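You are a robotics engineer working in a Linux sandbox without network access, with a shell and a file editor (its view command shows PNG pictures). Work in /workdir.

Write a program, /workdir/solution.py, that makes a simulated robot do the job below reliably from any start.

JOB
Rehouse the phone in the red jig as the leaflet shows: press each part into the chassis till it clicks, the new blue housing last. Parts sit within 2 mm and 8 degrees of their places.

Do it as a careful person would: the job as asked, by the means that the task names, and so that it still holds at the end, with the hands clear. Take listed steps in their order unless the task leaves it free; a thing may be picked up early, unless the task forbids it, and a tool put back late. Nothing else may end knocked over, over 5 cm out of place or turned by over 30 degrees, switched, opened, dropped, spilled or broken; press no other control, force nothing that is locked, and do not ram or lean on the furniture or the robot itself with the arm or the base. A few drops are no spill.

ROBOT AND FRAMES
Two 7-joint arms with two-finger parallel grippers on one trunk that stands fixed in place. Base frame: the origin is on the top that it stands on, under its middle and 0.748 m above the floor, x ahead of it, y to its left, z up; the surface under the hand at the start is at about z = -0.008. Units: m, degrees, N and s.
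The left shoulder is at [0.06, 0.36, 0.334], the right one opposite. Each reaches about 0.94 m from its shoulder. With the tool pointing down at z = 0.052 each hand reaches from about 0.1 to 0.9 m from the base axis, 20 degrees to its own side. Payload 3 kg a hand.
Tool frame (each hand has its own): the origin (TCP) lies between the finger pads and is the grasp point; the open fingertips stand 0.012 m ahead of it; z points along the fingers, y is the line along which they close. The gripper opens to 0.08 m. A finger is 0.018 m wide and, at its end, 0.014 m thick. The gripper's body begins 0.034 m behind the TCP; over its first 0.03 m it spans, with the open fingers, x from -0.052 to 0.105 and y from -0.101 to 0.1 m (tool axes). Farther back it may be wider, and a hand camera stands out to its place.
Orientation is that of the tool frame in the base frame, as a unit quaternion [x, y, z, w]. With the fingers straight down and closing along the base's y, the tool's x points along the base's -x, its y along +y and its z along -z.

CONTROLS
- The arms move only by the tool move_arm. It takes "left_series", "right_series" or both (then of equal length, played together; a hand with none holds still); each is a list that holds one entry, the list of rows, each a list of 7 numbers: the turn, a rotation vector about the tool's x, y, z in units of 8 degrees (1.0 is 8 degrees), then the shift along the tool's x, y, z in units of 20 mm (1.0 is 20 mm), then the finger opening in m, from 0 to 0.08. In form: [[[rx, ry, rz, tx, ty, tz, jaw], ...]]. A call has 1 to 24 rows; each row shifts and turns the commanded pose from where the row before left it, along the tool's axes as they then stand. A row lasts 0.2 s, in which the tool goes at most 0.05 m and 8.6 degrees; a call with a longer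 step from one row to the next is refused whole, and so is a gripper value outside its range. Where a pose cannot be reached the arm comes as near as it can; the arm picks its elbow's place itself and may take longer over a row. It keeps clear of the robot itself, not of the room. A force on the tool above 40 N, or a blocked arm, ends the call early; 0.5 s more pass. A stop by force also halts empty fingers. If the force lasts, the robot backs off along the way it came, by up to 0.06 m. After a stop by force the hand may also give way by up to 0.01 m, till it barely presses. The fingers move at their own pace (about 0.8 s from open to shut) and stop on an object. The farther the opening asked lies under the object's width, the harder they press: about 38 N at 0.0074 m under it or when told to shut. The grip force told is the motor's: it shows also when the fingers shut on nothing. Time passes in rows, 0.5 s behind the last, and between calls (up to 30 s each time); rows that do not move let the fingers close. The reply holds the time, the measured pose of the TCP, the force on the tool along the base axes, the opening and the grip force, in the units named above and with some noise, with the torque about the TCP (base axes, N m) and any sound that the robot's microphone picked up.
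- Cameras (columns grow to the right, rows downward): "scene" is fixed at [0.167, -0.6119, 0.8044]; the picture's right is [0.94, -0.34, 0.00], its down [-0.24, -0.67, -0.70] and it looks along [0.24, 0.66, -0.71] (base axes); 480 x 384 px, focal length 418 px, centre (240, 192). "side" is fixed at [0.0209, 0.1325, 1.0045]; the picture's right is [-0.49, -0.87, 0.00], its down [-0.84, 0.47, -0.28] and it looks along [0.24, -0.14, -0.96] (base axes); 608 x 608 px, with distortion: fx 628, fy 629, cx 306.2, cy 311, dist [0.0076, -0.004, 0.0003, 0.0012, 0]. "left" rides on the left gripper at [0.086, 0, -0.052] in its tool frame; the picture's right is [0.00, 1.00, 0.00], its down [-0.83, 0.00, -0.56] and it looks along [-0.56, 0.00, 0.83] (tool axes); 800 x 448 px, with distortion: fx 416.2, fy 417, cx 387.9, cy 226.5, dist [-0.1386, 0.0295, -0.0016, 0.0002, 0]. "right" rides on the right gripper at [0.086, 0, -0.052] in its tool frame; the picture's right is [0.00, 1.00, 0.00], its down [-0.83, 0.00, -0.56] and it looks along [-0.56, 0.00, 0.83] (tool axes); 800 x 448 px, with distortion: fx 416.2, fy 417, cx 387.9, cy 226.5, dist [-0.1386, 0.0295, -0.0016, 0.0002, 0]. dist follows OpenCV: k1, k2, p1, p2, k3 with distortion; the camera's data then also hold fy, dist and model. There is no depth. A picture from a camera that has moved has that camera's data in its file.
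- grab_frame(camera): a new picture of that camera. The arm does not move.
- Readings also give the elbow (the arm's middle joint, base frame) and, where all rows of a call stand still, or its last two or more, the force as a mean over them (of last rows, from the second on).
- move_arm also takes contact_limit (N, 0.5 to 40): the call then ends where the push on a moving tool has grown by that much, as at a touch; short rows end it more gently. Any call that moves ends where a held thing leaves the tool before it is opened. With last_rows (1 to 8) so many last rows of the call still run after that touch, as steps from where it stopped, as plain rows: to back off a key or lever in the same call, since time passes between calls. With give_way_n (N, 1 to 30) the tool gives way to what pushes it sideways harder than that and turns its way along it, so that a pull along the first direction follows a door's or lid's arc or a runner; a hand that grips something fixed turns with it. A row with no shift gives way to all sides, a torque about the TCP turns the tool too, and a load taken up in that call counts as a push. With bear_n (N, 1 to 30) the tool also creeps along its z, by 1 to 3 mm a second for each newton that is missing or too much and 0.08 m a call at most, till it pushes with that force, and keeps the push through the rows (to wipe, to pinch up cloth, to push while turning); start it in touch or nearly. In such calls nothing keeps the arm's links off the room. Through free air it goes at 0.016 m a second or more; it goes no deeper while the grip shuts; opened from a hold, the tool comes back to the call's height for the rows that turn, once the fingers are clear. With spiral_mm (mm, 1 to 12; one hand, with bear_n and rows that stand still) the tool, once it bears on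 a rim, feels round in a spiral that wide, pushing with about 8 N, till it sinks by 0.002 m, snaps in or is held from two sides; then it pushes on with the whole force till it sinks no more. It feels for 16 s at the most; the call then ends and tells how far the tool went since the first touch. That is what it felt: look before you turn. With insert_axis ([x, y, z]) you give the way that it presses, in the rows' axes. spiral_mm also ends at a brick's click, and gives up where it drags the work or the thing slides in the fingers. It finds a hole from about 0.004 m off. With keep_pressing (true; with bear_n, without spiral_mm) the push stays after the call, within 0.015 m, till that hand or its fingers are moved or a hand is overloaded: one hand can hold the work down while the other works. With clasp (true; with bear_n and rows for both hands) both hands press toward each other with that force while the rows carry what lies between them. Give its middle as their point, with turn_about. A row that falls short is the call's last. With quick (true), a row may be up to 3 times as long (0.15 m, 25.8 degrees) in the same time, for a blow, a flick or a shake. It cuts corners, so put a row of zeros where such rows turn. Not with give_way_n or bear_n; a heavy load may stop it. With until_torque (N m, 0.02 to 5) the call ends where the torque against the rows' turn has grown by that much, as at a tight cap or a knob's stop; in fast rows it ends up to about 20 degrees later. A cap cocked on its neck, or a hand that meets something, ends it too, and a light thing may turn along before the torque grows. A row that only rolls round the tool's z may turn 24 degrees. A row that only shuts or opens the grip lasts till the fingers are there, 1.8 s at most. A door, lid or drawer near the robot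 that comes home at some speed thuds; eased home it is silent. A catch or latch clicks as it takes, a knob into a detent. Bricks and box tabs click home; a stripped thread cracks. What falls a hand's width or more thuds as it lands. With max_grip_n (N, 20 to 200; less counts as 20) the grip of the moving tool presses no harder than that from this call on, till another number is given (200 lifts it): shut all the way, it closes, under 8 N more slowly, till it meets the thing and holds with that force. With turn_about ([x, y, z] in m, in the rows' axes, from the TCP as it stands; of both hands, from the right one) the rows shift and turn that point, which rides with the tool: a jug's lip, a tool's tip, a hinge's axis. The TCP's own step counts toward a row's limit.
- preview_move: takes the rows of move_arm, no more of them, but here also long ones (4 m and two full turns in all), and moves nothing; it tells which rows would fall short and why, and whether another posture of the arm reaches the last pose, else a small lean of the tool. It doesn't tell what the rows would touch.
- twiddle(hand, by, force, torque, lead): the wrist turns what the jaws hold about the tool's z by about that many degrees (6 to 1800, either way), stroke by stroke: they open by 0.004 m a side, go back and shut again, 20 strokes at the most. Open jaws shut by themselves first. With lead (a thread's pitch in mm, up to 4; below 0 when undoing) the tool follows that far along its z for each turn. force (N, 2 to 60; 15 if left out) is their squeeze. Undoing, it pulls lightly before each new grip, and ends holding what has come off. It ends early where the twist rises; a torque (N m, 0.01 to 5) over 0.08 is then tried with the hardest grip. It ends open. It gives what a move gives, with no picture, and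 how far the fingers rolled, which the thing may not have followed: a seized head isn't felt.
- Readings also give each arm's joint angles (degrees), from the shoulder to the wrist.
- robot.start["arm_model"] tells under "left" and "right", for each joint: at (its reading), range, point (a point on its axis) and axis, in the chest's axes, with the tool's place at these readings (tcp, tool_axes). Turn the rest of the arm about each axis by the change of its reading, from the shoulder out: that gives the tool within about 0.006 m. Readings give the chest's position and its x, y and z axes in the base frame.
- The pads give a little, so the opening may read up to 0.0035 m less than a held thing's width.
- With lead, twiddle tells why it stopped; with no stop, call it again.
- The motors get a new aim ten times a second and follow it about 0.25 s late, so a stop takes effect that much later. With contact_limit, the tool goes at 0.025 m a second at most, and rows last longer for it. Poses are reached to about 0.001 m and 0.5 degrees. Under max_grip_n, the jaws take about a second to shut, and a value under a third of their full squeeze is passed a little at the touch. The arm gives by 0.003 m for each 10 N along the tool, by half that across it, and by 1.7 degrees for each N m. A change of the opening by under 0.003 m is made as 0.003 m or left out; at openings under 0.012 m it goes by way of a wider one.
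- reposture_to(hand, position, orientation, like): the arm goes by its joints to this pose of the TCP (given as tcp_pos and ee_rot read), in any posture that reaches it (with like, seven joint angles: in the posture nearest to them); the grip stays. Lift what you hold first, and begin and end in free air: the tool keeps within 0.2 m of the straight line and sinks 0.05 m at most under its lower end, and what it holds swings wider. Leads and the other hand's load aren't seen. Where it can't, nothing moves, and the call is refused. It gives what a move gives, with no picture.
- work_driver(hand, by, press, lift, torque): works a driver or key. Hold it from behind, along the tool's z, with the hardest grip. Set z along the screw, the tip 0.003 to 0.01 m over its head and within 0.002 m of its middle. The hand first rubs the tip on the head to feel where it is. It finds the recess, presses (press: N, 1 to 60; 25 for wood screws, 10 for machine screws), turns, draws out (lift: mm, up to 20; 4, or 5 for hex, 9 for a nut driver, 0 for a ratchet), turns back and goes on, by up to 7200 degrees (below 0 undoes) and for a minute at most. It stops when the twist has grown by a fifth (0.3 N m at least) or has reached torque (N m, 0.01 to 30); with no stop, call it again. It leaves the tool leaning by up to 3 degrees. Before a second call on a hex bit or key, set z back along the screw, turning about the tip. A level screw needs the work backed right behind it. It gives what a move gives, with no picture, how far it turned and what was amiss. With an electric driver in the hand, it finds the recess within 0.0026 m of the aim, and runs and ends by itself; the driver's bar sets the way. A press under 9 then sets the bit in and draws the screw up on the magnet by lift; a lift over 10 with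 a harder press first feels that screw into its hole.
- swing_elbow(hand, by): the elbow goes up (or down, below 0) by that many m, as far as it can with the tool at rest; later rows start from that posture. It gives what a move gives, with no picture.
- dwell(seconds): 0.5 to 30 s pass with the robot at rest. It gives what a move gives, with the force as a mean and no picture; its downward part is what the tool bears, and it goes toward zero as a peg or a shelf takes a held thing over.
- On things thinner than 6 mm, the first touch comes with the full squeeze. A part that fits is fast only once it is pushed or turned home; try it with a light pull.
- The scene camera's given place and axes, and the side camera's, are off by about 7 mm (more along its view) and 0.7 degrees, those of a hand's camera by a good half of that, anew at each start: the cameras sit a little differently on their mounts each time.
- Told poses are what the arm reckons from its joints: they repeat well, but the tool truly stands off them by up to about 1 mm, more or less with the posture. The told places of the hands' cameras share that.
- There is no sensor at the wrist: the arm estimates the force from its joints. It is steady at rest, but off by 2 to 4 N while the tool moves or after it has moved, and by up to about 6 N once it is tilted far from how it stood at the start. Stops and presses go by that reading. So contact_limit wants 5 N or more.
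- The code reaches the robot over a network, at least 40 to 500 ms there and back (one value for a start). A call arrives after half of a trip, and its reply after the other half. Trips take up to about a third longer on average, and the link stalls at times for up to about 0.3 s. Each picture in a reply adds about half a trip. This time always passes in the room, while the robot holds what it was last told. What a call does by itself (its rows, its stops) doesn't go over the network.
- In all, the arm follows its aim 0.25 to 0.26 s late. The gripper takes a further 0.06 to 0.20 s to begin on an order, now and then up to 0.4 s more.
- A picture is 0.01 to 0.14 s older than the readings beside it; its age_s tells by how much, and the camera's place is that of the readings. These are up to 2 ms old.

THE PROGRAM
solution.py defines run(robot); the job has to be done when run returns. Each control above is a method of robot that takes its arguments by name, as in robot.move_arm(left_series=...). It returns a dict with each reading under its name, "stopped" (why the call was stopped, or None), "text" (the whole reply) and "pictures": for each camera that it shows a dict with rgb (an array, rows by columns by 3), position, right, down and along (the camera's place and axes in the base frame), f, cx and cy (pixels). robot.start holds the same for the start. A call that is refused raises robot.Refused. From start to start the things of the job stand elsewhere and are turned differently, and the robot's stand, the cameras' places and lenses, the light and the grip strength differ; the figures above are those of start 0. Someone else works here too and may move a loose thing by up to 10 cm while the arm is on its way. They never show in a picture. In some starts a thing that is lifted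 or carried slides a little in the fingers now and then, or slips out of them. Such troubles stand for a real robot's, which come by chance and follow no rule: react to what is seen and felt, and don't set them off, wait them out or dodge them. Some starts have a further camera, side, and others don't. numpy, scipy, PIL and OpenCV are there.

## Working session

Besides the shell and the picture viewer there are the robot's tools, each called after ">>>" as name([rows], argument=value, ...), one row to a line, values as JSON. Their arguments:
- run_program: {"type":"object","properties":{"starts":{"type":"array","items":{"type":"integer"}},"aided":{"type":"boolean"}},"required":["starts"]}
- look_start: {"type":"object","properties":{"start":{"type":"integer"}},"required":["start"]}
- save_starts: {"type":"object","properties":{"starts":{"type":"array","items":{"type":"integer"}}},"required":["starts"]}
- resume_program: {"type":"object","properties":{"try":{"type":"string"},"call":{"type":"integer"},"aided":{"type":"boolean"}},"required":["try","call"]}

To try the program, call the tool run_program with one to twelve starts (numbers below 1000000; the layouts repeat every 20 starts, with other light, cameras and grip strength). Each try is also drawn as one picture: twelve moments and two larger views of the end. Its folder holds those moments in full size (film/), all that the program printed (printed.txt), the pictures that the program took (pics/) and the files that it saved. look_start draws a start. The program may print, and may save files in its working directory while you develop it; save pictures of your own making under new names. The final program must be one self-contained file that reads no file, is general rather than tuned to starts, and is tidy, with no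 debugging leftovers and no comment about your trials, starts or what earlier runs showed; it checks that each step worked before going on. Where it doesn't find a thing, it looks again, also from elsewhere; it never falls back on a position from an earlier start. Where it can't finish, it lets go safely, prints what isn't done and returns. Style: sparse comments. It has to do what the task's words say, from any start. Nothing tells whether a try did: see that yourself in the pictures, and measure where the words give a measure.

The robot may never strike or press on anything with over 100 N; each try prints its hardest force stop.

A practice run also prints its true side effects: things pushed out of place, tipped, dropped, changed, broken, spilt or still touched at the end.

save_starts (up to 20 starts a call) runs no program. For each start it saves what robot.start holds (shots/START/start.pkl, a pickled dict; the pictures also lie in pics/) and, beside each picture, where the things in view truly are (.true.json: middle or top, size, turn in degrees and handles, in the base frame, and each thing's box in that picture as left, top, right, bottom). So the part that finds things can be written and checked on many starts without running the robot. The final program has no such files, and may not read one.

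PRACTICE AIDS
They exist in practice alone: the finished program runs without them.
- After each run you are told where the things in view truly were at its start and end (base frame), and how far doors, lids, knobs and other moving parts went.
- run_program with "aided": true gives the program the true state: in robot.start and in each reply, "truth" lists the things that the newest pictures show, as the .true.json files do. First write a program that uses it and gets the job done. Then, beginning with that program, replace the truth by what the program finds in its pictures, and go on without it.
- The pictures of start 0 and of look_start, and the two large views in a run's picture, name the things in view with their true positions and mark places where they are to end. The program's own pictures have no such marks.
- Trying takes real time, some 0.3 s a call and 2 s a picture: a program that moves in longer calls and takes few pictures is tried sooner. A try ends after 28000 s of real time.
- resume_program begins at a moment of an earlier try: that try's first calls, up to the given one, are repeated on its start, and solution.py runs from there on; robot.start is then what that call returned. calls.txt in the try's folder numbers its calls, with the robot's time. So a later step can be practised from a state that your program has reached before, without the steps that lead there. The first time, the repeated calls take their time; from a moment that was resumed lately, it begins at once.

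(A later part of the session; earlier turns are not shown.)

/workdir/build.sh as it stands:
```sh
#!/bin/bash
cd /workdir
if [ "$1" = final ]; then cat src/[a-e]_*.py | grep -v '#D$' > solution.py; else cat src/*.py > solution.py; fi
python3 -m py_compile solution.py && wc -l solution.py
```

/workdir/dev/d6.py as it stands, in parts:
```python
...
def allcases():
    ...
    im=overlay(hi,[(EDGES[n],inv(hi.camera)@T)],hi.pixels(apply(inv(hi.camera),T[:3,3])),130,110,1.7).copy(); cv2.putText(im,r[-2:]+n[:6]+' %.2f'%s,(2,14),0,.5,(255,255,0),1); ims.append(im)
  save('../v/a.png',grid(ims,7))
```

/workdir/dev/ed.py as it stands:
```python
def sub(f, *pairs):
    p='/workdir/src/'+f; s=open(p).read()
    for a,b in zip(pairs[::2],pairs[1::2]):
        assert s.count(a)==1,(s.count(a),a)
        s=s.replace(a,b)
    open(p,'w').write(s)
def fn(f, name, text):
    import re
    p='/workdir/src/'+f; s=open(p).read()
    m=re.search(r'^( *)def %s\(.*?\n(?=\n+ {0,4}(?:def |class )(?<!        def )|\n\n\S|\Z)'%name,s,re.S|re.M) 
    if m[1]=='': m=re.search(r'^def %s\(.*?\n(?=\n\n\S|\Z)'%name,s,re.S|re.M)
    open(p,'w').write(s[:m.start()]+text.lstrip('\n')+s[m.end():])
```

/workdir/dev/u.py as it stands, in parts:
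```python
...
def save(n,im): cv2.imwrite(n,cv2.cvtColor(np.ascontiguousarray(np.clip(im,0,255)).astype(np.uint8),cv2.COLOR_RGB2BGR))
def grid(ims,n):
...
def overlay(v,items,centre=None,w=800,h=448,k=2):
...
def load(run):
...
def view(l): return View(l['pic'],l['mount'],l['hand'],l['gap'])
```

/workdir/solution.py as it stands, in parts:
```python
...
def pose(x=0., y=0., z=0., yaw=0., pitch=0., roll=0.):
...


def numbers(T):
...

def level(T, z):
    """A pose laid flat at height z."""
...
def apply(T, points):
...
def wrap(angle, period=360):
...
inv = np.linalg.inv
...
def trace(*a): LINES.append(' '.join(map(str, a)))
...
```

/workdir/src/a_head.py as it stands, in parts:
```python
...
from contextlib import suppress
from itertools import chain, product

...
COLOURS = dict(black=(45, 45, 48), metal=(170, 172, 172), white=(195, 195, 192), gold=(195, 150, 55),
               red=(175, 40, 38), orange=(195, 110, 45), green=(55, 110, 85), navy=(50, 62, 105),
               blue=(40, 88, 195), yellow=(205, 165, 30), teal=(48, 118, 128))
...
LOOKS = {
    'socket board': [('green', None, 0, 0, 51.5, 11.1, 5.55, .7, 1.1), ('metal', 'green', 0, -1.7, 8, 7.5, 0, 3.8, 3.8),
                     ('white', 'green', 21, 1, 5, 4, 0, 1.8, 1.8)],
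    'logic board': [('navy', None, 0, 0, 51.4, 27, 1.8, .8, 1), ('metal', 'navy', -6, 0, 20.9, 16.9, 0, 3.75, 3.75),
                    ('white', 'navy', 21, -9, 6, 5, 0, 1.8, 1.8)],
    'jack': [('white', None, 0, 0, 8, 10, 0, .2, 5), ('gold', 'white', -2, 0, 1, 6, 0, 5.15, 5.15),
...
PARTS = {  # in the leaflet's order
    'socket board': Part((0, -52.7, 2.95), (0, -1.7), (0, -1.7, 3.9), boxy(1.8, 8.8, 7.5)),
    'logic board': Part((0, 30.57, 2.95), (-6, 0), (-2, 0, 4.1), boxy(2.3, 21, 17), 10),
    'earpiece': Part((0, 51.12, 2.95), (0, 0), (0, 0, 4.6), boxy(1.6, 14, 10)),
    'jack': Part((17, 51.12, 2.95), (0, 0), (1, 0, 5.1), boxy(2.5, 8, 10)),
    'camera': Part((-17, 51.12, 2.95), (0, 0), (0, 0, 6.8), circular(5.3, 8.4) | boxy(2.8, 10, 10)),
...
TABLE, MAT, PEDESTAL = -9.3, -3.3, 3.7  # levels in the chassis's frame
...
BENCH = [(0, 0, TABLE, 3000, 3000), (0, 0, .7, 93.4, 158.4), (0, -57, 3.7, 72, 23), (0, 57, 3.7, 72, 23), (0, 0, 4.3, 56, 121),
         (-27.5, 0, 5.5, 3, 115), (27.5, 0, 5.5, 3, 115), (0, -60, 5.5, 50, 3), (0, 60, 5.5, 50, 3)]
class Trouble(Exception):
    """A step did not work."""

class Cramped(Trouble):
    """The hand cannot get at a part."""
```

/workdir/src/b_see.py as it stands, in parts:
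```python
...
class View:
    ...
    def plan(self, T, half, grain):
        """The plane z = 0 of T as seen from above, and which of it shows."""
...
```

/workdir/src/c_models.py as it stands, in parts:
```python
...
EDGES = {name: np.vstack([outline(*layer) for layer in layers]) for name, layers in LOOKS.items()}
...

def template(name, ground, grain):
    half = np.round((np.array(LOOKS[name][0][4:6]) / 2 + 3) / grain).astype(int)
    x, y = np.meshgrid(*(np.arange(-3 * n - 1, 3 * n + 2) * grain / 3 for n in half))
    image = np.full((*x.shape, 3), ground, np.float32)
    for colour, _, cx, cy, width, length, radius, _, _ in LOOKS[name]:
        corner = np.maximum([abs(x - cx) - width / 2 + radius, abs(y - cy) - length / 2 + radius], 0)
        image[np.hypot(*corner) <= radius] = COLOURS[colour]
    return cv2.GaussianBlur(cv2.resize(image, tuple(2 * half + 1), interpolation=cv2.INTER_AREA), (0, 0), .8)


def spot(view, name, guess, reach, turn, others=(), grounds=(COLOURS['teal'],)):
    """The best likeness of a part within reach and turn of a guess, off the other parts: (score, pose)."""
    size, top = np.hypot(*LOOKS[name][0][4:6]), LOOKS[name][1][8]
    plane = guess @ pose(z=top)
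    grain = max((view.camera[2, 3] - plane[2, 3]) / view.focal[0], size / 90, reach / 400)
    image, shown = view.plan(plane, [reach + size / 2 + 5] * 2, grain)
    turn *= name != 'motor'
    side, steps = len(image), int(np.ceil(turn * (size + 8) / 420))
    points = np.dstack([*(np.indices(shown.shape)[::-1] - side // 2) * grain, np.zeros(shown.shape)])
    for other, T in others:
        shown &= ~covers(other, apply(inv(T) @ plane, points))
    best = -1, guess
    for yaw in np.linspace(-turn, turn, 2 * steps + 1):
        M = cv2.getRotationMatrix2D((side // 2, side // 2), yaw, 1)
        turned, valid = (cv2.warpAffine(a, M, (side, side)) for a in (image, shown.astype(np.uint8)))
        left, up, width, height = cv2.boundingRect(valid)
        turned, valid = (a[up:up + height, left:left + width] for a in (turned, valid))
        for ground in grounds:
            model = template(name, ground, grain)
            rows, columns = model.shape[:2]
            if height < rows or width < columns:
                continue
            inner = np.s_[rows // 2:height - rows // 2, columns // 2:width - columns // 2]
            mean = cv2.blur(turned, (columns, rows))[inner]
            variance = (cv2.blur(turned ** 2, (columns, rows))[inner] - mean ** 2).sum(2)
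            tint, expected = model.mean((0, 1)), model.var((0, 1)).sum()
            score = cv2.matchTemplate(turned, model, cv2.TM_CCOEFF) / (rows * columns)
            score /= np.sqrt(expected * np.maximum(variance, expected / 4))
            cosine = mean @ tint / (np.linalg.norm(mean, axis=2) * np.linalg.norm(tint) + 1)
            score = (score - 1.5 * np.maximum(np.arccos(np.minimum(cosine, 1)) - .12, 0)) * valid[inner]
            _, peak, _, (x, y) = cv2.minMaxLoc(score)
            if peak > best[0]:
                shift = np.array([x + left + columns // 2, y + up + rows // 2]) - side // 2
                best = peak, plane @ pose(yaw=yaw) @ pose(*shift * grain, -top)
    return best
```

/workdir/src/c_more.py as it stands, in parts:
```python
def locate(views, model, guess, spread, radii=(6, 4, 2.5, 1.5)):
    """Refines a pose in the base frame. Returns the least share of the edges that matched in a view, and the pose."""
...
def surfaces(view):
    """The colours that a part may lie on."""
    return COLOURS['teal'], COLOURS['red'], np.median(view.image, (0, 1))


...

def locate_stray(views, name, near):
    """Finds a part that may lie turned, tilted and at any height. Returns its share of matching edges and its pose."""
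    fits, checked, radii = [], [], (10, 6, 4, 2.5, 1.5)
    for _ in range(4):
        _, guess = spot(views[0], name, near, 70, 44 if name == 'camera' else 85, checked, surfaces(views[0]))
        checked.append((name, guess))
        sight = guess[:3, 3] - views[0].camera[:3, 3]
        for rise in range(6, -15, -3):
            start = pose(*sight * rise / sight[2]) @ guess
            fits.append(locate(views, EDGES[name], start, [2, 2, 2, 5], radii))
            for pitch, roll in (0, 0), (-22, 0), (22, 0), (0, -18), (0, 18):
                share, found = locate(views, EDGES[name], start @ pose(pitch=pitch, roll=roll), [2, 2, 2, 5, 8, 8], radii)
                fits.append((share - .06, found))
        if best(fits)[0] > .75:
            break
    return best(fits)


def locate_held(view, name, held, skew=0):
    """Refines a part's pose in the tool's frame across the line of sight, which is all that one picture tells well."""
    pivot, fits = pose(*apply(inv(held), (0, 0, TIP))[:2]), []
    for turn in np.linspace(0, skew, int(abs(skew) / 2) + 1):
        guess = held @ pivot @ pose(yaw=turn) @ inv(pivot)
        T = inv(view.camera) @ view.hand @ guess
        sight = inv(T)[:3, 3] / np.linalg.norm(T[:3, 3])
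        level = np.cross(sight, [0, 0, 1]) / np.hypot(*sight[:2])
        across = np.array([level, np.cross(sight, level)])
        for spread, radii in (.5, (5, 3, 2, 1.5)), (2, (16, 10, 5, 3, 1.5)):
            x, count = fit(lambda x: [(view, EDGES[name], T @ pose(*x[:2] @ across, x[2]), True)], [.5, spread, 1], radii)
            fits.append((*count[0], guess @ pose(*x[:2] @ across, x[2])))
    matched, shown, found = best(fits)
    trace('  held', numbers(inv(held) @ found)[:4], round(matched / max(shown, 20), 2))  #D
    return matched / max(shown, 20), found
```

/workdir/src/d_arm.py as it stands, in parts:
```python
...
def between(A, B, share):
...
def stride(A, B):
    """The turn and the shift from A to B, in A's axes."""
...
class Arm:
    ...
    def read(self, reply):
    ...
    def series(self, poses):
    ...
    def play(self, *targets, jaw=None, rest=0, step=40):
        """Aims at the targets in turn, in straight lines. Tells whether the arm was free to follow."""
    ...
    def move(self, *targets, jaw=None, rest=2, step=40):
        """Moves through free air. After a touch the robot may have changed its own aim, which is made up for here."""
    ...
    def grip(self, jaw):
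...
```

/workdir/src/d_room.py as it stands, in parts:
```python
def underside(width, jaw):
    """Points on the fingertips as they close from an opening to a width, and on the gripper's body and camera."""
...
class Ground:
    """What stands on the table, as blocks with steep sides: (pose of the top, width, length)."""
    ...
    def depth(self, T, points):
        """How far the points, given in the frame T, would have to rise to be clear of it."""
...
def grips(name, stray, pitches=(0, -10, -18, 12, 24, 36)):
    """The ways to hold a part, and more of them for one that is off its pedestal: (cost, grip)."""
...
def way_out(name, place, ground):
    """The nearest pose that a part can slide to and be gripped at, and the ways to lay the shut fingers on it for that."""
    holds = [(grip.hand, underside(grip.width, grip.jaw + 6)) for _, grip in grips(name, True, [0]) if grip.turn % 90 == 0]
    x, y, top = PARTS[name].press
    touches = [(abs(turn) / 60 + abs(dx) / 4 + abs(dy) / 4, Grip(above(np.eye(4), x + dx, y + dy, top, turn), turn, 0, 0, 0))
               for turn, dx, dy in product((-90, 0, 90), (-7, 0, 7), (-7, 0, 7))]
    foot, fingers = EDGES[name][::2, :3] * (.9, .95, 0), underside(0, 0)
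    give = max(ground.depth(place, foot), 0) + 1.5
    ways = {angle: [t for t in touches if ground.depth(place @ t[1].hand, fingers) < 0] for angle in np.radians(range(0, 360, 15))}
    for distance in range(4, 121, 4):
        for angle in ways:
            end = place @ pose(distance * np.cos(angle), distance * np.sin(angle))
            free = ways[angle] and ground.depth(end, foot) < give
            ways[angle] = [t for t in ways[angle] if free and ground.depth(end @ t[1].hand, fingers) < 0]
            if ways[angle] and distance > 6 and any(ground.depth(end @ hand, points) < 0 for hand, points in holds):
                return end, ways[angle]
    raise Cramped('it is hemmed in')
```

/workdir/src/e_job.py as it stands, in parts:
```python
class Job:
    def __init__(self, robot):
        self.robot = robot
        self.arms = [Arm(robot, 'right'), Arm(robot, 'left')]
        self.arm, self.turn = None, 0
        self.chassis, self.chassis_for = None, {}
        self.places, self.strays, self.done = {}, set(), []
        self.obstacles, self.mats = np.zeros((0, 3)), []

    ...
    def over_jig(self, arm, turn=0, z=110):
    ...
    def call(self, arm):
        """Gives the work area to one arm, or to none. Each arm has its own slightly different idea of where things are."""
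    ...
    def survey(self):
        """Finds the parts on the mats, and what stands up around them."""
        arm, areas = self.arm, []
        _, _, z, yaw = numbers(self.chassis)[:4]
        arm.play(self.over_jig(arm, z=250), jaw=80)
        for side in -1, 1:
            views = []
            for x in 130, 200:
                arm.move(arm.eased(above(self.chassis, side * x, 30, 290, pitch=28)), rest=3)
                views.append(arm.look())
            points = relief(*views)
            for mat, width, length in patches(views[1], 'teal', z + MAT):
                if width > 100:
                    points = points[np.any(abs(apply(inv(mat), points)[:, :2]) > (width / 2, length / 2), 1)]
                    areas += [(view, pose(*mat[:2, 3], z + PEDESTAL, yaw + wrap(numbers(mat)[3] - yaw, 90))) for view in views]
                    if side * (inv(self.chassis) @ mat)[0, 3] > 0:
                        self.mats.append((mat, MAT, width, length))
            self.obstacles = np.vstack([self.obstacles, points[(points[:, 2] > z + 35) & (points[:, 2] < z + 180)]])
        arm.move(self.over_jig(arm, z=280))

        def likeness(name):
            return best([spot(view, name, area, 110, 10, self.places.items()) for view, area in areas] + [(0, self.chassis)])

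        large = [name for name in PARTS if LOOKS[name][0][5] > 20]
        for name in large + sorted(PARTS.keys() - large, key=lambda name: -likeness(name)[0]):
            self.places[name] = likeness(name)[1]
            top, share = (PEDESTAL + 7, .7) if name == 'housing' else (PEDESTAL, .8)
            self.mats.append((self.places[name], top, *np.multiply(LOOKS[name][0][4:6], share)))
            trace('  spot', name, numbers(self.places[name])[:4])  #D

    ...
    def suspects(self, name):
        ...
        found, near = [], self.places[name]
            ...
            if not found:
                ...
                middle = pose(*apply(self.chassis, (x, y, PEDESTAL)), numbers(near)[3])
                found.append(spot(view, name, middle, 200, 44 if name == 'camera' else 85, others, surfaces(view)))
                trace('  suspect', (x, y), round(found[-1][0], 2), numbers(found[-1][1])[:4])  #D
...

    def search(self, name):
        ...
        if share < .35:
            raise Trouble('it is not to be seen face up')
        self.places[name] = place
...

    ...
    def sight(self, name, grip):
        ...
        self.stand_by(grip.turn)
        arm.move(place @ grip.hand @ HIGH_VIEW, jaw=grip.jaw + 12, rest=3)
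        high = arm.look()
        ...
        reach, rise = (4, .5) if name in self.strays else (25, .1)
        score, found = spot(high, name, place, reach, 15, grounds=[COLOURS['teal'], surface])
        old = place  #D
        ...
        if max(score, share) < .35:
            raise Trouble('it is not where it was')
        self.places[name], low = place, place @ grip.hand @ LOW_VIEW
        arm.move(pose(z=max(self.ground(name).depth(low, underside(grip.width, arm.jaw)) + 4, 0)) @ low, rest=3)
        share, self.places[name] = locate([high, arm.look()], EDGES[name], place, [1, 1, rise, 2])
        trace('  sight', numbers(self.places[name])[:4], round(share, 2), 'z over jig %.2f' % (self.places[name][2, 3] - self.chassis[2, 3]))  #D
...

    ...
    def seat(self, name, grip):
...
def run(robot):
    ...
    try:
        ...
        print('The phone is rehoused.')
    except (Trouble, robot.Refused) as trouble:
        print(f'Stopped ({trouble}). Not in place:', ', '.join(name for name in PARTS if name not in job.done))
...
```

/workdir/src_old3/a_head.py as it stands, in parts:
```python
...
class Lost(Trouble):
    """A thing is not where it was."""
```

```bash
cd /workdir/dev; python3 - <<'E'
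from ed import *
sub('c_more.py',"        level = np.cross(sight","        sideways = np.cross(sight","np.array([level, np.cross(sight, level)])","np.array([sideways, np.cross(sight, sideways)])")
sub('a_head.py','''class Cramped(''','''class Lost(Exception):
    """A part is nowhere to be seen."""


class Cramped(''')
sub('e_job.py',"jaw=grip.jaw + 12, rest=3","jaw=max(grip.jaw + 12, 25), rest=3","raise Trouble('it is not to be seen face up')","raise Lost(f'the {name} is nowhere to be seen face up')",
"except (Trouble, robot.Refused) as trouble:","except (Trouble, Lost, robot.Refused) as trouble:")
E
cat > drop.py <<'E'

_carry, _dropped = Job.carry, set()
KEY={'blue logic board':'logic board','green socket board':'socket board','square camera':'camera','gold earpiece':'earpiece','white headphone jack':'jack','round vibration motor':'motor','long loudspeaker':'loudspeaker','orange link strip':'link strip','black board shield':'shield','small phone battery':'battery','new blue housing':'housing'}
def carry(self, name, grip, held):
    if name in _dropped: return _carry(self, name, grip, held)
    _dropped.add(name); arm, start = self.arm, self.arm.at
    hover = self.chassis @ pose(*PARTS[name].seat[:2], 15) @ inv(held)
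    lifted = pose(z=max(hover[2, 3] - start[2, 3], 8)) @ start
    arm.move(pose(z=3) @ start, lifted, step=6, rest=1)
    far = np.linalg.norm(stride(lifted, hover)[1]); d = np.random.default_rng(int(arm.reply['clock'] * 10)).uniform(0, far)
    s = np.clip(d + 20 * np.arange(-int(d / 20) - 2, 3), 0, far) / far
    poses = [between(lifted, hover, k) for k in s]
    rows = arm.series([arm.aim] + poses + poses[-1:] * 2)
    for r in rows[arm.name + '_series'][0][-6:]: r[6] = (arm.gap + 8) / 1000
    arm.read(self.robot.move_arm(**rows)); arm.aim = arm.at if arm.reply['stopped'] else poses[-1]; arm.jaw = arm.gap
    self.places[name] = level(arm.at @ held, self.chassis[2, 3])
    raise Trouble('test drop')
Job.carry = carry
_install = Job.install
def install(self, name):
    try: _install(self, name)
    except (Trouble, Lost) as t: trace('TROUBLE GAVE UP', t); self.call(self.arm or self.arms[0])
Job.install = install
_search = Job.search
def search(self, name):
    try: _search(self, name)
    finally:
        if self.arm:
            self.arm.play(rest=1)
            for t in self.arm.reply.get('truth', []):
                if KEY.get(t['name']) == name: trace('  true', apply(inv(self.chassis), np.array(t['centre']) * 1000).round(0), round(wrap(t['yaw'] - numbers(self.chassis)[3])), 'tilt', t['tilt'])
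Job.search = search
E
cd ..; ./build.sh; cat dev/drop.py >> solution.py; cd dev; python3 - <<'E'
from d6 import *
exec(open('../src/d_arm.py').read()+open('../src/d_room.py').read())
for r,n,hi,lo,ch,g,v0 in allcases()[10:]:
    t=time.time(); s,T=locate_stray([hi,lo or v0],n,g); print(r[-2:],n,round(s,2),numbers(inv(ch)@T).round(1),'%.1fs'%(time.time()-t))
G=Ground([(pose(x,y,t),w,l) for x,y,t,w,l in BENCH]+[(pose(-155,0,MAT),145,160),(pose(170,0,MAT),170,185)])
for n,T in ('link strip',pose(-70,-20,TABLE,3)),('link strip',pose(-54,-20,TABLE,0)),('housing',pose(80,-10,-5,0,-8)),('jack',pose(-77,20,TABLE,35)):
    t=time.time(); o=[(c,g) for c,g in grips(n,True) if G.depth(T@g.hand,underside(g.width,g.jaw))<1]
    try: e,w=way_out(n,T,G); print(n,len(o),stride(T,e)[1],len(w),time.time()-t)
    except Cramped: print(n,len(o),'none')
E
```

```text
1077 solution.py
45 socket board 0.29 [-91.7   8.9   7.6   8.9   0.    0. ] 7.2s
45 logic board 0.93 [106.3  87.7   3.5  -2.6   0.    0. ] 1.9s
45 earpiece 0.89 [-74.8  40.9  -9.4  17.9   0.    0. ] 1.7s
45 jack 0.34 [-4.5 46.3  6.8 86.9  4.9 -2. ] 5.4s
45 camera 0.41 [-158.2   22.     9.9    2.3    3.6  -35.9] 4.8s
45 motor 0.33 [-90.3 -35.3   6.8  -1.5   4.6 -34.7] 2.6s
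45 loudspeaker 0.91 [  0.6 -40.    4.2   1.    0.    0. ] 2.2s
45 link strip 0.74 [-57.2 -35.   -9.2   7.2   8.4  -0.3] 6.6s
45 battery 0.93 [ 54.5 -18.6  -2.5   3.7  19.7   1.4] 1.8s
45 shield 0.88 [ 95.6  32.9   1.6   0.7 -22.8  -0.2] 2.1s
45 housing 0.92 [37.3  4.   4.3  1.   8.4 -0.2] 1.8s
48 socket board 0.27 [-115.8  -82.8    3.8  -10.9    0.     0. ] 6.2s
48 logic board 0.87 [61.6 11.9 -1.1 -5.9  5.7 -0.5] 2.0s
48 earpiece 0.73 [-92.1  45.6  -3.2  -7.8   0.    0. ] 7.0s
48 jack 0.9 [-59.9  38.2  -9.1  -4.5   0.    0. ] 1.3s
48 camera 0.92 [-114.4   50.2   -3.9   -5.8    0.     0. ] 1.0s
48 motor 1.0 [-129.8  -19.4   -3.3    0.     0.     0. ] 0.7s
48 loudspeaker 0.84 [-34.7 -27.5   3.7  29.4 -14.3  -7.6] 2.6s
48 link strip 0.8 [-73.  -31.   -9.3 -20.1   0.    0. ] 2.0s
48 battery 0.81 [  6.4 -21.4   6.   -5.8   0.    0. ] 1.8s
48 shield 0.64 [56.2 -7.4 -2.1  1.2 18.4  0.1] 7.5s
48 housing 0.77 [117.7 -48.7  -1.1  -5.3  -0.2  -1.7] 1.9s
link strip 0 [  0. -36.   0.] 12 0.08234095573425293
link strip 0 [ -9.32 -34.77   0.  ] 6 0.060365915298461914
housing 0 [20.  0. -0.] 27 0.16077589988708496
jack 0 none
```

```bash
cd /workdir/dev; python3 - <<'E'
from ed import *
sub('d_room.py',"product((-90, 0, 90), (-7, 0, 7), (-7, 0, 7))","product(range(-90, 91, 15), (-6, 0, 6), (-6, 0, 6))")
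from d6 import *
exec(open('../src/d_arm.py').read()+open('../src/d_room.py').read())
G=Ground([(pose(x,y,t),w,l) for x,y,t,w,l in BENCH]+[(pose(-155,0,MAT),145,160),(pose(170,0,MAT),170,185)])
for n,T in ('jack',pose(-76,20,TABLE,35)),('jack',pose(-53,20,TABLE,35)),('jack',pose(-52,20,TABLE,5)):
    t=time.time(); o=[(c,g) for c,g in grips(n,True) if G.depth(T@g.hand,underside(g.width,g.jaw))<1]
    try: e,w=way_out(n,T,G); print(n,len(o),stride(T,e)[1],len(w),time.time()-t)
    except Cramped: print(n,len(o),'none')
ims=[]
for r,n,hi,lo,ch,g,v0 in allcases():
    if n=='socket board':
        C=[]
        for i in range(4):
            s,T=spot(hi,n,g,70,85,C,surfaces(hi)); C.append((n,T)); print(round(s,2),numbers(inv(ch)@T)[:4])
        ims.append(overlay(hi,[(EDGES[n],inv(hi.camera)@T) for _,T in C],None,440,330,1.2))
save('../v/a.png',grid(ims,3))
E
```

```text
jack 0 [45.25 45.25  0.  ] 5 0.1811506748199463
jack 0 [34.   58.89  0.  ] 3 0.15601181983947754
jack 20 [-0.  8.  0.] 2 0.08116960525512695
0.51 [-97.46  65.85   3.7  -19.62]
0.49 [-131.8     1.46    3.7     0.  ]
0.37 [-158.3    75.96    3.7    45.77]
0.36 [-151.43   73.4     3.7    58.85]
0.61 [-88.9  -37.16   3.7   -6.54]
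0.56 [-91.54  13.39   3.7    0.  ]
0.49 [ -96.85 -108.35    3.7   -13.08]
0.47 [-140.36  -42.42    3.7   -85.  ]
0.49 [-116.26  -82.72    3.7    -6.54]
0.47 [-98.48 -14.76   3.7  -52.31]
0.46 [-97.74  34.8    3.7   -0.  ]
0.33 [-83.32   5.83   3.7  -52.31]
```

View /workdir/v/a.png

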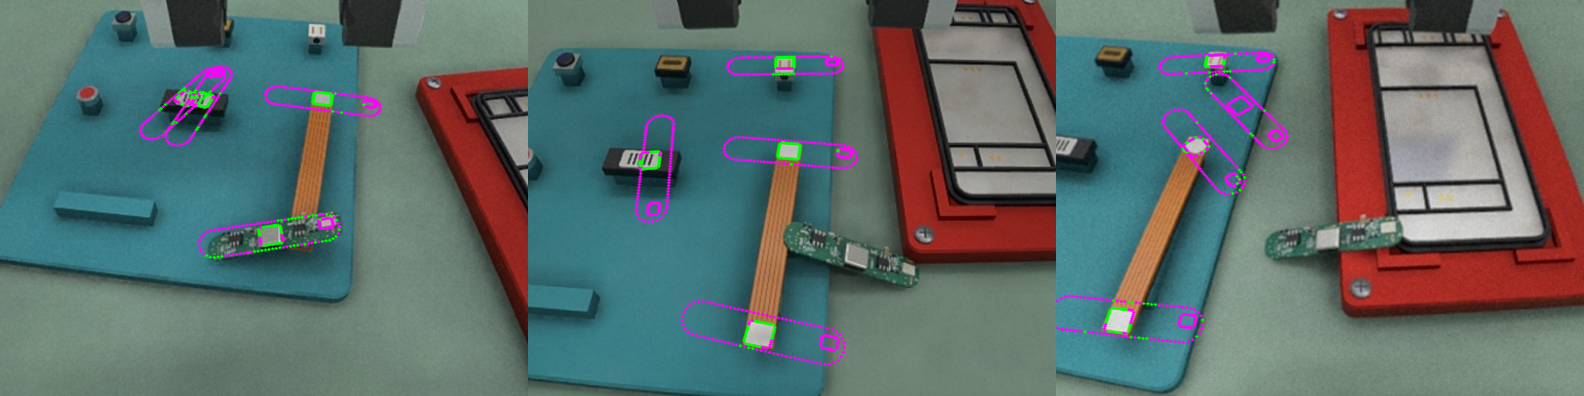

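```bash
cd /workdir/dev; python3 - <<'E'
from u import *
ims=[]
for r in '034_start50','034_start52','034_start55','034_start57':
  L=load(r)
  for n in 'socket board','logic board':
    S=[l for l in L if l['tag']=='sight' and l['name']==n]; hi,lo=view(S[0]),view(S[1]); ch=S[0]['chassis']
    p=apply(hi.hand,(0,0,102)); g=pose(p[0],p[1],ch[2,3]+PEDESTAL,numbers(hi.hand@np.diag([-1.,1,-1,1]))[3]-90)
    s,T=spot(hi,n,g,25,15); s,T=locate([hi,lo],EDGES[n],T,[1,1,.1,2])
    im=(lo if n[0]=='s' else hi).plan(T@pose(z=1.5),(30,10),.1)[0][::-1].astype(np.uint8).copy()
    for i in range(0,201,50): im[i,::4]=255
    for i in range(0,601,50): im[::4,i]=255
    if n[0]=='s': ims.append(im)
save('../v/a.png',grid(ims,2))
E
```

```text
(no output)
```

View /workdir/v/a.png

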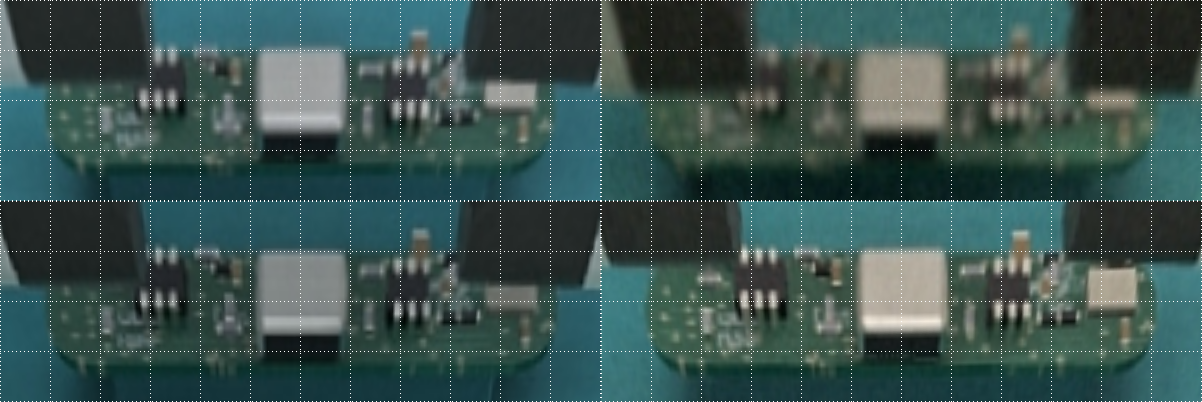

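```bash
cd /workdir/dev; python3 - <<'E'
from ed import *
sub('c_models.py',"def template(name, ground, grain):","def drawing(name, surface, grain):","np.full((*x.shape, 3), ground, np.float32)","np.full((*x.shape, 3), surface, np.float32)",
'''def spot(view, name, guess, reach, turn, others=(), grounds=(COLOURS['teal'],)):
    """The best likeness of a part within reach and turn of a guess, off the other parts: (score, pose)."""
''','''def drawings(name, *surfaces):
    """Templates of a part on a mat and on other surfaces."""
    return [partial(drawing, name, surface) for surface in (COLOURS['teal'], *surfaces)]


def snapshot(view, name, T):
    """A template cut out of a picture."""
    return lambda grain: view.plan(T @ pose(z=LOOKS[name][0][8]), np.divide(LOOKS[name][0][4:6], 2), grain)[0]


def spot(view, name, guess, reach, turn, others=(), templates=None):
    """The best likeness of a part within reach and turn of a guess, off the other parts: (score, pose)."""
''',
"""        for ground in grounds:
            model = template(name, ground, grain)
""","""        for model in models:
""","    best = -1, guess\n","    models, found = [template(grain) for template in templates or drawings(name)], [(-1, guess)]\n",
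"""            if peak > best[0]:
                shift = np.array([x + left + columns // 2, y + up + rows // 2]) - side // 2
                best = peak, plane @ pose(yaw=yaw) @ pose(*shift * grain, -top)
    return best
""","""            shift = np.array([x + left + columns // 2, y + up + rows // 2]) - side // 2
            found.append((peak, plane @ pose(yaw=yaw) @ pose(*shift * grain, -top)))
    return best(found)
""")
sub('a_head.py',"from itertools","from functools import partial\nfrom itertools")
sub('c_more.py',"def locate_stray(views, name, near):","def locate_stray(views, name, near, snapshot):",
"""    for _ in range(4):
        _, guess = spot(views[0], name, near, 70, 44 if name == 'camera' else 85, checked, surfaces(views[0]))
        checked.append((name, guess))
""","""    for templates, checked in (([snapshot], []), (drawings(name, *surfaces(views[0])), [])) * 3:
        _, guess = spot(views[0], name, near, 70, 85, checked, templates)
        checked.append((name, guess))
""","fits, checked, radii = [], [], (10","fits, radii = [], (10",
'''    """The colours that a part may lie on."""
    return COLOURS['teal'], COLOURS['red'],''','''    """The colours of the jig and the table."""
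    return COLOURS['red'],''')
sub('c_models.py',"    turn *= name != 'motor'\n","    turn = min(turn, dict(motor=0, camera=44).get(name, turn))\n")
sub('e_job.py',"200, 44 if name == 'camera' else 85, others, surfaces(view)))","200, 85, others, [self.snapshots[name], *drawings(name, *surfaces(view))]))",
"grounds=[COLOURS['teal'], surface]","templates=drawings(name, surface)",
"self.places, self.strays, self.done = {}, set(), []","self.places, self.snapshots, self.strays, self.done = {}, {}, set(), []",
"""            return best([spot(view, name, area, 110, 10, self.places.items()) for view, area in areas] + [(0, self.chassis)])
""","""            return best((*spot(view, name, area, 110, 10, self.places.items()), view) for view, area in areas)
""",
"""            self.places[name] = likeness(name)[1]
            top, share = (PEDESTAL + 7, .7) if name == 'housing' else (PEDESTAL, .8)
            self.mats.append((self.places[name], top,""","""            _, place, view = likeness(name)
            self.places[name], self.snapshots[name] = place, snapshot(view, name, place)
            top, share = (PEDESTAL + 7, .7) if name == 'housing' else (PEDESTAL, .8)
            self.mats.append((place, top,""",
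"""        arm.move(self.over_jig(arm, z=280))
""","""        arm.move(self.over_jig(arm, z=280))
        if not areas:
            raise Trouble('the mats are not to be seen')
""",
"""            raise Trouble('it is not where it was')

    def reach_down""","""            raise Trouble('it is not where it was')
        self.snapshots[name] = snapshot(high, name, self.places[name])

    def reach_down""")
E
python3 - <<'E'
from d6 import *
LL={}
for r,n,hi,lo,ch,g,v0 in allcases():
    L=LL.setdefault(r,None) or load(r); LL[r]=L
    S=[l for l in L if l['tag']=='sight' and l['name']==n]; h0=view(S[0])
    p=apply(h0.hand,(0,0,102)); g0=pose(p[0],p[1],ch[2,3]+PEDESTAL,numbers(h0.hand@np.diag([-1.,1,-1,1]))[3]-90)
    s,T=best(spot(h0,n,g0@pose(yaw=a),25,15) for a in (0,90,-90)); s,T=locate([h0],EDGES[n],T,[1,1,.01,2]); sn=snapshot(h0,n,T)
    t=time.time(); s,T=locate_stray([hi,lo or v0],n,g,sn); 
    a,A=spot(hi,n,g,70,85,(),[sn]); b,B=spot(hi,n,g,70,85,(),drawings(n,*surfaces(hi)))
    print(r[-2:],n[:6],round(s,2),numbers(inv(ch)@T).round(0),'%.1fs'%(time.time()-t),'snap %.2f %.0f draw %.2f %.0f'%(a,np.linalg.norm((A-T)[:2,3]),b,np.linalg.norm((B-T)[:2,3])))
E
```

```text
41 socket 0.55 [-131.   -0.    5.   -6.  -16.   -3.] 9.2s snap 0.64 1 draw 0.51 74
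41 logic  0.95 [125. -19.   4.  18.   0.   0.] 2.7s snap 0.97 2 draw 0.81 0
41 earpie 0.94 [-42.  73.   1.  -6.   0.   0.] 2.4s snap 0.91 2 draw 0.52 2
41 jack 0.67 [-59. 115. -10. -33.   0.   0.] 7.7s snap 0.77 10 draw 0.80 10
41 camera 0.8 [-67.  70.  -9.  36.   0.   0.] 1.6s snap 0.74 9 draw 0.59 9
41 motor 0.92 [-94.  15.  -3.   0.   0.   0.] 0.8s snap 0.92 4 draw 0.83 4
41 loudsp 0.93 [-62. -18.  -9.  51.   0.   0.] 3.4s snap 0.92 6 draw 0.73 6
41 batter 0.74 [ 15. -25.   6.   3.  -2.  -0.] 8.8s snap 0.77 1 draw 0.75 1
41 shield 0.77 [125. -58.  -3.  21.   0.   0.] 2.7s snap 0.83 5 draw 0.79 4
41 housin 0.89 [214. -43.   4.  18. -15.  -0.] 2.3s snap 0.80 5 draw 0.60 1
45 socket 0.61 [-67. -81.   0. -10.  20.  -4.] 10.3s snap 0.64 47 draw 0.61 49
45 logic  0.93 [106.  88.   3.  -3.   0.   0.] 2.5s snap 0.87 1 draw 0.79 0
45 earpie 0.89 [-75.  41.  -9.  18.   0.   0.] 2.7s snap 0.82 8 draw 0.59 8
45 jack 0.4 [16. 50.  3. -3. -2. -8.] 8.2s snap 0.87 80 draw 0.71 33
45 camera 0.41 [-158.   22.   10.    2.    4.  -36.] 6.7s snap 0.89 5 draw 0.79 5
45 motor 0.38 [-148.  -30.    5.    0.    0.    0.] 4.3s snap 0.30 6 draw 0.30 80
45 loudsp 0.91 [  1. -40.   4.   1.   0.   0.] 4.1s snap 0.97 0 draw 0.53 1
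45 link s 0.74 [-57. -35.  -9.   7.   8.  -0.] 10.4s snap 0.57 87 draw 0.57 5
45 batter 0.93 [ 55. -19.  -2.   4.  20.   1.] 2.4s snap 0.59 5 draw 0.71 4
45 shield 0.88 [ 96.  33.   2.   1. -23.  -0.] 2.9s snap 0.68 2 draw 0.64 2
45 housin 0.92 [37.  4.  4.  1.  8. -0.] 2.3s snap 0.62 2 draw 0.59 1
48 socket 0.63 [-49. -53.  -1.  -7. -20.   3.] 12.6s snap 0.64 5 draw 0.49 73
48 logic  0.87 [62. 12. -1. -6.  6. -0.] 3.1s snap 0.83 4 draw 0.62 2
48 earpie 0.73 [-92.  46.  -3.  -8.   0.   0.] 12.4s snap 0.81 4 draw 0.68 4
48 jack 0.9 [-60.  38.  -9.  -4.   0.   0.] 2.4s snap 0.69 7 draw 0.78 7
48 camera 0.92 [-114.   50.   -4.   -6.    0.    0.] 1.8s snap 0.76 5 draw 0.75 5
48 motor 1.0 [-130.  -19.   -3.    0.    0.    0.] 0.9s snap 0.91 4 draw 0.82 4
48 loudsp 0.84 [-35. -27.   4.  29. -14.  -8.] 4.0s snap 0.89 2 draw 0.47 2
48 link s 0.8 [-73. -31.  -9. -20.   0.   0.] 4.5s snap 0.55 68 draw 0.60 6
48 batter 0.81 [  6. -21.   6.  -6.   0.   0.] 2.4s snap 0.86 1 draw 0.71 1
48 shield 0.64 [56. -7. -2.  1. 18.  0.] 10.6s snap 0.77 4 draw 0.59 4
48 housin 0.77 [118. -49.  -1.  -5.  -0.  -2.] 2.1s snap 0.80 7 draw 0.47 6
```

```bash
cd /workdir; ./build.sh; cat dev/drop.py >> solution.py
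```

```text
1090 solution.py
```

>>> run_program(starts=[42,45,52,57], aided=true)

```text
start 42: the program crashed; ended at 90 s after 60 calls; force stops 0; side effects: none; picture: runs/035_start42/film.png
truly, at the start (base frame, m): blue logic board middle [0.306, -0.059, 0.008], turned -80.0 degrees; green socket board middle [0.167, 0.231, 0.008], turned -90.0 degrees; square camera middle [0.277, 0.252, 0.01], turned -92.0 degrees; gold earpiece middle [0.276, 0.202, 0.008], turned -94.0 degrees; white headphone jack middle [0.274, 0.152, 0.009], turned -89.0 degrees; round vibration motor middle [0.222, 0.254, 0.008], turned -91.0 degrees; long loudspeaker middle [0.221, 0.204, 0.009], turned -93.0 degrees; orange link strip middle [0.191, 0.151, 0.008], turned -95.0 degrees; black board shield middle [0.248, -0.073, 0.009], turned -75.0 degrees; small phone battery middle [0.18, -0.089, 0.009], turned -77.0 degrees; new blue housing middle [0.262, -0.166, 0.01], turned -79.0 degrees; phone leaflet middle [0.537, 0.08, 0.126], turned -71.0 degrees; blue charging board middle [0.352, 0.367, 0.035], turned -88.0 degrees; white sleeve middle [0.379, 0.504, 0.023], turned -88.0 degrees; silver torch lens middle [0.294, 0.367, 0.011], turned -88.0 degrees; peg holder middle [0.284, 0.367, 0.001], turned -88.0 degrees
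truly, at the end (base frame, m): blue logic board middle [0.306, -0.059, 0.008], turned -80.0 degrees; green socket board middle [0.167, 0.231, 0.008], turned -90.0 degrees; square camera middle [0.277, 0.252, 0.01], turned -92.0 degrees; gold earpiece middle [0.276, 0.202, 0.008], turned -94.0 degrees; white headphone jack middle [0.274, 0.152, 0.009], turned -89.0 degrees; round vibration motor middle [0.222, 0.254, 0.008], turned -91.0 degrees; long loudspeaker middle [0.221, 0.204, 0.009], turned -93.0 degrees; orange link strip middle [0.191, 0.151, 0.008], turned -95.0 degrees; black board shield middle [0.248, -0.073, 0.009], turned -75.0 degrees; small phone battery middle [0.18, -0.089, 0.009], turned -77.0 degrees; new blue housing middle [0.262, -0.166, 0.01], turned -79.0 degrees; stripped phone chassis middle [0.279, 0.056, 0.006], turned -88.0 degrees; small parts mat middle [0.221, 0.204, 0.0], turned -92.0 degrees; large parts mat middle [0.251, -0.121, 0.003], turned -77.0 degrees; red button middle [0.21, 0.341, 0.011], turned -88.0 degrees; blue port bung middle [0.254, 0.343, 0.011], turned -88.0 degrees
Traceback (most recent call last):
  File "solution.py", line 1062, in run
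    job.work()
    ~~~~~~~~^^
  File "solution.py", line 1051, in work
    self.install(name)
    ~~~~~~~~~~~~^^^^^^
  File "solution.py", line 1111, in install
    try: _install(self, name)
         ~~~~~~~~^^^^^^^^^^^^
  File "solution.py", line 1025, in install
    self.search(name)
    ~~~~~~~~~~~^^^^^^
  File "solution.py", line 1116, in search
    try: _search(self, name)
         ~~~~~~~^^^^^^^^^^^^
  File "solution.py", line 805, in search
    fits.append(locate_stray(views, name, level(near, self.chassis[2, 3] + PEDESTAL)))
                ~~~~~~~~~~~~^^^^^^^^^^^^^^^^^^^^^^^^^^^^^^^^^^^^^^^^^^^^^^^^^^^^^^^^^
TypeError: locate_stray() missing 1 required positional argument: 'snapshot'

start 45: the program crashed; ended at 94 s after 57 calls; force stops 0; side effects: none; picture: runs/035_start45/film.png
truly, at the start (base frame, m): blue logic board middle [0.357, -0.108, 0.01], turned -97.0 degrees; green socket board middle [0.188, 0.199, 0.01], turned -96.0 degrees; square camera middle [0.3, 0.208, 0.011], turned -98.0 degrees; gold earpiece middle [0.293, 0.158, 0.01], turned -100.0 degrees; white headphone jack middle [0.286, 0.109, 0.01], turned -95.0 degrees; round vibration motor middle [0.246, 0.216, 0.01], turned -97.0 degrees; long loudspeaker middle [0.239, 0.166, 0.01], turned -99.0 degrees; orange link strip middle [0.203, 0.117, 0.01], turned -101.0 degrees; black board shield middle [0.297, -0.103, 0.01], turned -92.0 degrees; small phone battery middle [0.228, -0.099, 0.01], turned -94.0 degrees; new blue housing middle [0.282, -0.197, 0.012], turned -96.0 degrees; phone leaflet middle [0.529, -0.004, 0.127], turned -93.0 degrees; blue charging board middle [0.378, 0.32, 0.037], turned -94.0 degrees; large parts mat middle [0.285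, -0.151, 0.005], turned -94.0 degrees; stripped phone chassis middle [0.271, 0.019, 0.007], turned -94.0 degrees; white sleeve middle [0.421, 0.452, 0.025], turned -94.0 degrees
truly, at the end (base frame, m): blue logic board middle [0.357, -0.108, 0.01], turned -97.0 degrees; green socket board middle [0.197, 0.15, 0.003], turned -96.0 degrees; square camera middle [0.3, 0.208, 0.011], turned -98.0 degrees; gold earpiece middle [0.293, 0.158, 0.01], turned -100.0 degrees; white headphone jack middle [0.286, 0.109, 0.01], turned -95.0 degrees; round vibration motor middle [0.246, 0.216, 0.01], turned -97.0 degrees; long loudspeaker middle [0.239, 0.166, 0.01], turned -99.0 degrees; orange link strip middle [0.203, 0.117, 0.01], turned -101.0 degrees; black board shield middle [0.297, -0.103, 0.01], turned -92.0 degrees; small phone battery middle [0.228, -0.099, 0.01], turned -94.0 degrees; new blue housing middle [0.282, -0.197, 0.012], turned -96.0 degrees; stripped phone chassis middle [0.271, 0.019, 0.007], turned -94.0 degrees; small parts mat middle [0.239, 0.166, 0.001], turned -98.0 degrees; large parts mat middle [0.285, -0.151, 0.005], turned -94.0 degrees; red button middle [0.235, 0.309, 0.012], turned -94.0 degrees; blue port bung middle [0.279, 0.306, 0.012], turned -94.0 degrees
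Traceback (most recent call last):
  File "solution.py", line 1062, in run
    job.work()
    ~~~~~~~~^^
  File "solution.py", line 1051, in work
    self.install(name)
    ~~~~~~~~~~~~^^^^^^
  File "solution.py", line 1111, in install
    try: _install(self, name)
         ~~~~~~~~^^^^^^^^^^^^
  File "solution.py", line 1025, in install
    self.search(name)
    ~~~~~~~~~~~^^^^^^
  File "solution.py", line 1116, in search
    try: _search(self, name)
         ~~~~~~~^^^^^^^^^^^^
  File "solution.py", line 805, in search
    fits.append(locate_stray(views, name, level(near, self.chassis[2, 3] + PEDESTAL)))
                ~~~~~~~~~~~~^^^^^^^^^^^^^^^^^^^^^^^^^^^^^^^^^^^^^^^^^^^^^^^^^^^^^^^^^
TypeError: locate_stray() missing 1 required positional argument: 'snapshot'

start 52: the program crashed; ended at 70 s after 47 calls; force stops 0; side effects: none; picture: runs/035_start52/film.png
truly, at the start (base frame, m): blue logic board middle [0.33, -0.162, 0.007], turned -95.0 degrees; green socket board middle [0.188, 0.153, 0.007], turned -79.0 degrees; square camera middle [0.293, 0.195, 0.008], turned -81.0 degrees; gold earpiece middle [0.301, 0.145, 0.007], turned -83.0 degrees; white headphone jack middle [0.309, 0.096, 0.007], turned -78.0 degrees; round vibration motor middle [0.239, 0.186, 0.007], turned -80.0 degrees; long loudspeaker middle [0.247, 0.137, 0.007], turned -82.0 degrees; orange link strip middle [0.228, 0.079, 0.007], turned -84.0 degrees; black board shield middle [0.27, -0.16, 0.007], turned -90.0 degrees; small phone battery middle [0.201, -0.158, 0.007], turned -92.0 degrees; new blue housing middle [0.259, -0.254, 0.009], turned -94.0 degrees; phone leaflet middle [0.504, -0.017, 0.124], turned -86.0 degrees; large parts mat middle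 [0.261, -0.208, 0.002], turned -92.0 degrees; blue charging board middle [0.348, 0.297, 0.034], turned -86.0 degrees; stripped phone chassis middle [0.285, -0.016, 0.004], turned -86.0 degrees
truly, at the end (base frame, m): blue logic board middle [0.33, -0.162, 0.007], turned -95.0 degrees; green socket board middle [0.188, 0.152, 0.007], turned -79.0 degrees; square camera middle [0.293, 0.195, 0.008], turned -81.0 degrees; gold earpiece middle [0.301, 0.146, 0.007], turned -83.0 degrees; white headphone jack middle [0.309, 0.096, 0.007], turned -78.0 degrees; round vibration motor middle [0.239, 0.186, 0.007], turned -80.0 degrees; long loudspeaker middle [0.247, 0.137, 0.007], turned -82.0 degrees; orange link strip middle [0.227, 0.079, 0.007], turned -84.0 degrees; black board shield middle [0.27, -0.16, 0.007], turned -90.0 degrees; small phone battery middle [0.201, -0.158, 0.007], turned -92.0 degrees; new blue housing middle [0.259, -0.254, 0.009], turned -94.0 degrees; stripped phone chassis middle [0.285, -0.016, 0.004], turned -86.0 degrees; small parts mat middle [0.247, 0.137, -0.002], turned -81.0 degrees; red button middle [0.207, 0.267, 0.009], turned -86.0 degrees; blue port bung middle [0.251, 0.27, 0.009], turned -86.0 degrees; large parts mat middle [0.261, -0.208, 0.002], turned -92.0 degrees
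Traceback (most recent call last):
  File "solution.py", line 1062, in run
    job.work()
    ~~~~~~~~^^
  File "solution.py", line 1051, in work
    self.install(name)
    ~~~~~~~~~~~~^^^^^^
  File "solution.py", line 1111, in install
    try: _install(self, name)
         ~~~~~~~~^^^^^^^^^^^^
  File "solution.py", line 1025, in install
    self.search(name)
    ~~~~~~~~~~~^^^^^^
  File "solution.py", line 1116, in search
    try: _search(self, name)
         ~~~~~~~^^^^^^^^^^^^
  File "solution.py", line 805, in search
    fits.append(locate_stray(views, name, level(near, self.chassis[2, 3] + PEDESTAL)))
                ~~~~~~~~~~~~^^^^^^^^^^^^^^^^^^^^^^^^^^^^^^^^^^^^^^^^^^^^^^^^^^^^^^^^^
TypeError: locate_stray() missing 1 required positional argument: 'snapshot'

start 57: the program crashed; ended at 85 s after 58 calls; force stops 0; side effects: none; picture: runs/035_start57/film.png
truly, at the start (base frame, m): blue logic board middle [0.357, -0.126, 0.008], turned -93.0 degrees; green socket board middle [0.275, 0.215, 0.008], turned -100.0 degrees; square camera middle [0.388, 0.216, 0.01], turned -102.0 degrees; gold earpiece middle [0.378, 0.167, 0.008], turned -104.0 degrees; white headphone jack middle [0.367, 0.119, 0.009], turned -99.0 degrees; round vibration motor middle [0.334, 0.228, 0.008], turned -101.0 degrees; long loudspeaker middle [0.324, 0.179, 0.009], turned -103.0 degrees; orange link strip middle [0.285, 0.132, 0.008], turned -105.0 degrees; black board shield middle [0.297, -0.125, 0.008], turned -88.0 degrees; small phone battery middle [0.228, -0.124, 0.009], turned -90.0 degrees; new blue housing middle [0.288, -0.219, 0.01], turned -92.0 degrees; phone leaflet middle [0.526, 0.001, 0.126], turned -91.0 degrees; blue charging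 board middle [0.423, 0.331, 0.035], turned -94.0 degrees; large parts mat middle [0.289, -0.173, 0.003], turned -90.0 degrees; stripped phone chassis middle [0.317, 0.03, 0.006], turned -94.0 degrees; silver torch lens middle [0.365, 0.337, 0.011], turned -94.0 degrees
truly, at the end (base frame, m): blue logic board middle [0.357, -0.126, 0.008], turned -93.0 degrees; green socket board middle [0.273, 0.184, 0.006], turned -99.0 degrees; square camera middle [0.388, 0.216, 0.01], turned -102.0 degrees; gold earpiece middle [0.378, 0.167, 0.008], turned -104.0 degrees; white headphone jack middle [0.367, 0.119, 0.009], turned -99.0 degrees; round vibration motor middle [0.334, 0.228, 0.008], turned -101.0 degrees; long loudspeaker middle [0.324, 0.179, 0.009], turned -103.0 degrees; orange link strip middle [0.285, 0.132, 0.008], turned -105.0 degrees; black board shield middle [0.297, -0.125, 0.008], turned -88.0 degrees; small phone battery middle [0.228, -0.124, 0.009], turned -90.0 degrees; new blue housing middle [0.288, -0.219, 0.01], turned -92.0 degrees; stripped phone chassis middle [0.317, 0.03, 0.006], turned -94.0 degrees; small parts mat middle [0.324, 0.179, 0.0], turned -102.0 degrees; large parts mat middle [0.289, -0.173, 0.003], turned -90.0 degrees; phone leaflet middle [0.526, 0.001, 0.126], turned -91.0 degrees; red button middle [0.279, 0.32, 0.011], turned -94.0 degrees
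Traceback (most recent call last):
  File "solution.py", line 1062, in run
    job.work()
    ~~~~~~~~^^
  File "solution.py", line 1051, in work
    self.install(name)
    ~~~~~~~~~~~~^^^^^^
  File "solution.py", line 1111, in install
    try: _install(self, name)
         ~~~~~~~~^^^^^^^^^^^^
  File "solution.py", line 1025, in install
    self.search(name)
    ~~~~~~~~~~~^^^^^^
  File "solution.py", line 1116, in search
    try: _search(self, name)
         ~~~~~~~^^^^^^^^^^^^
  File "solution.py", line 805, in search
    fits.append(locate_stray(views, name, level(near, self.chassis[2, 3] + PEDESTAL)))
                ~~~~~~~~~~~~^^^^^^^^^^^^^^^^^^^^^^^^^^^^^^^^^^^^^^^^^^^^^^^^^^^^^^^^^
TypeError: locate_stray() missing 1 required positional argument: 'snapshot'
```

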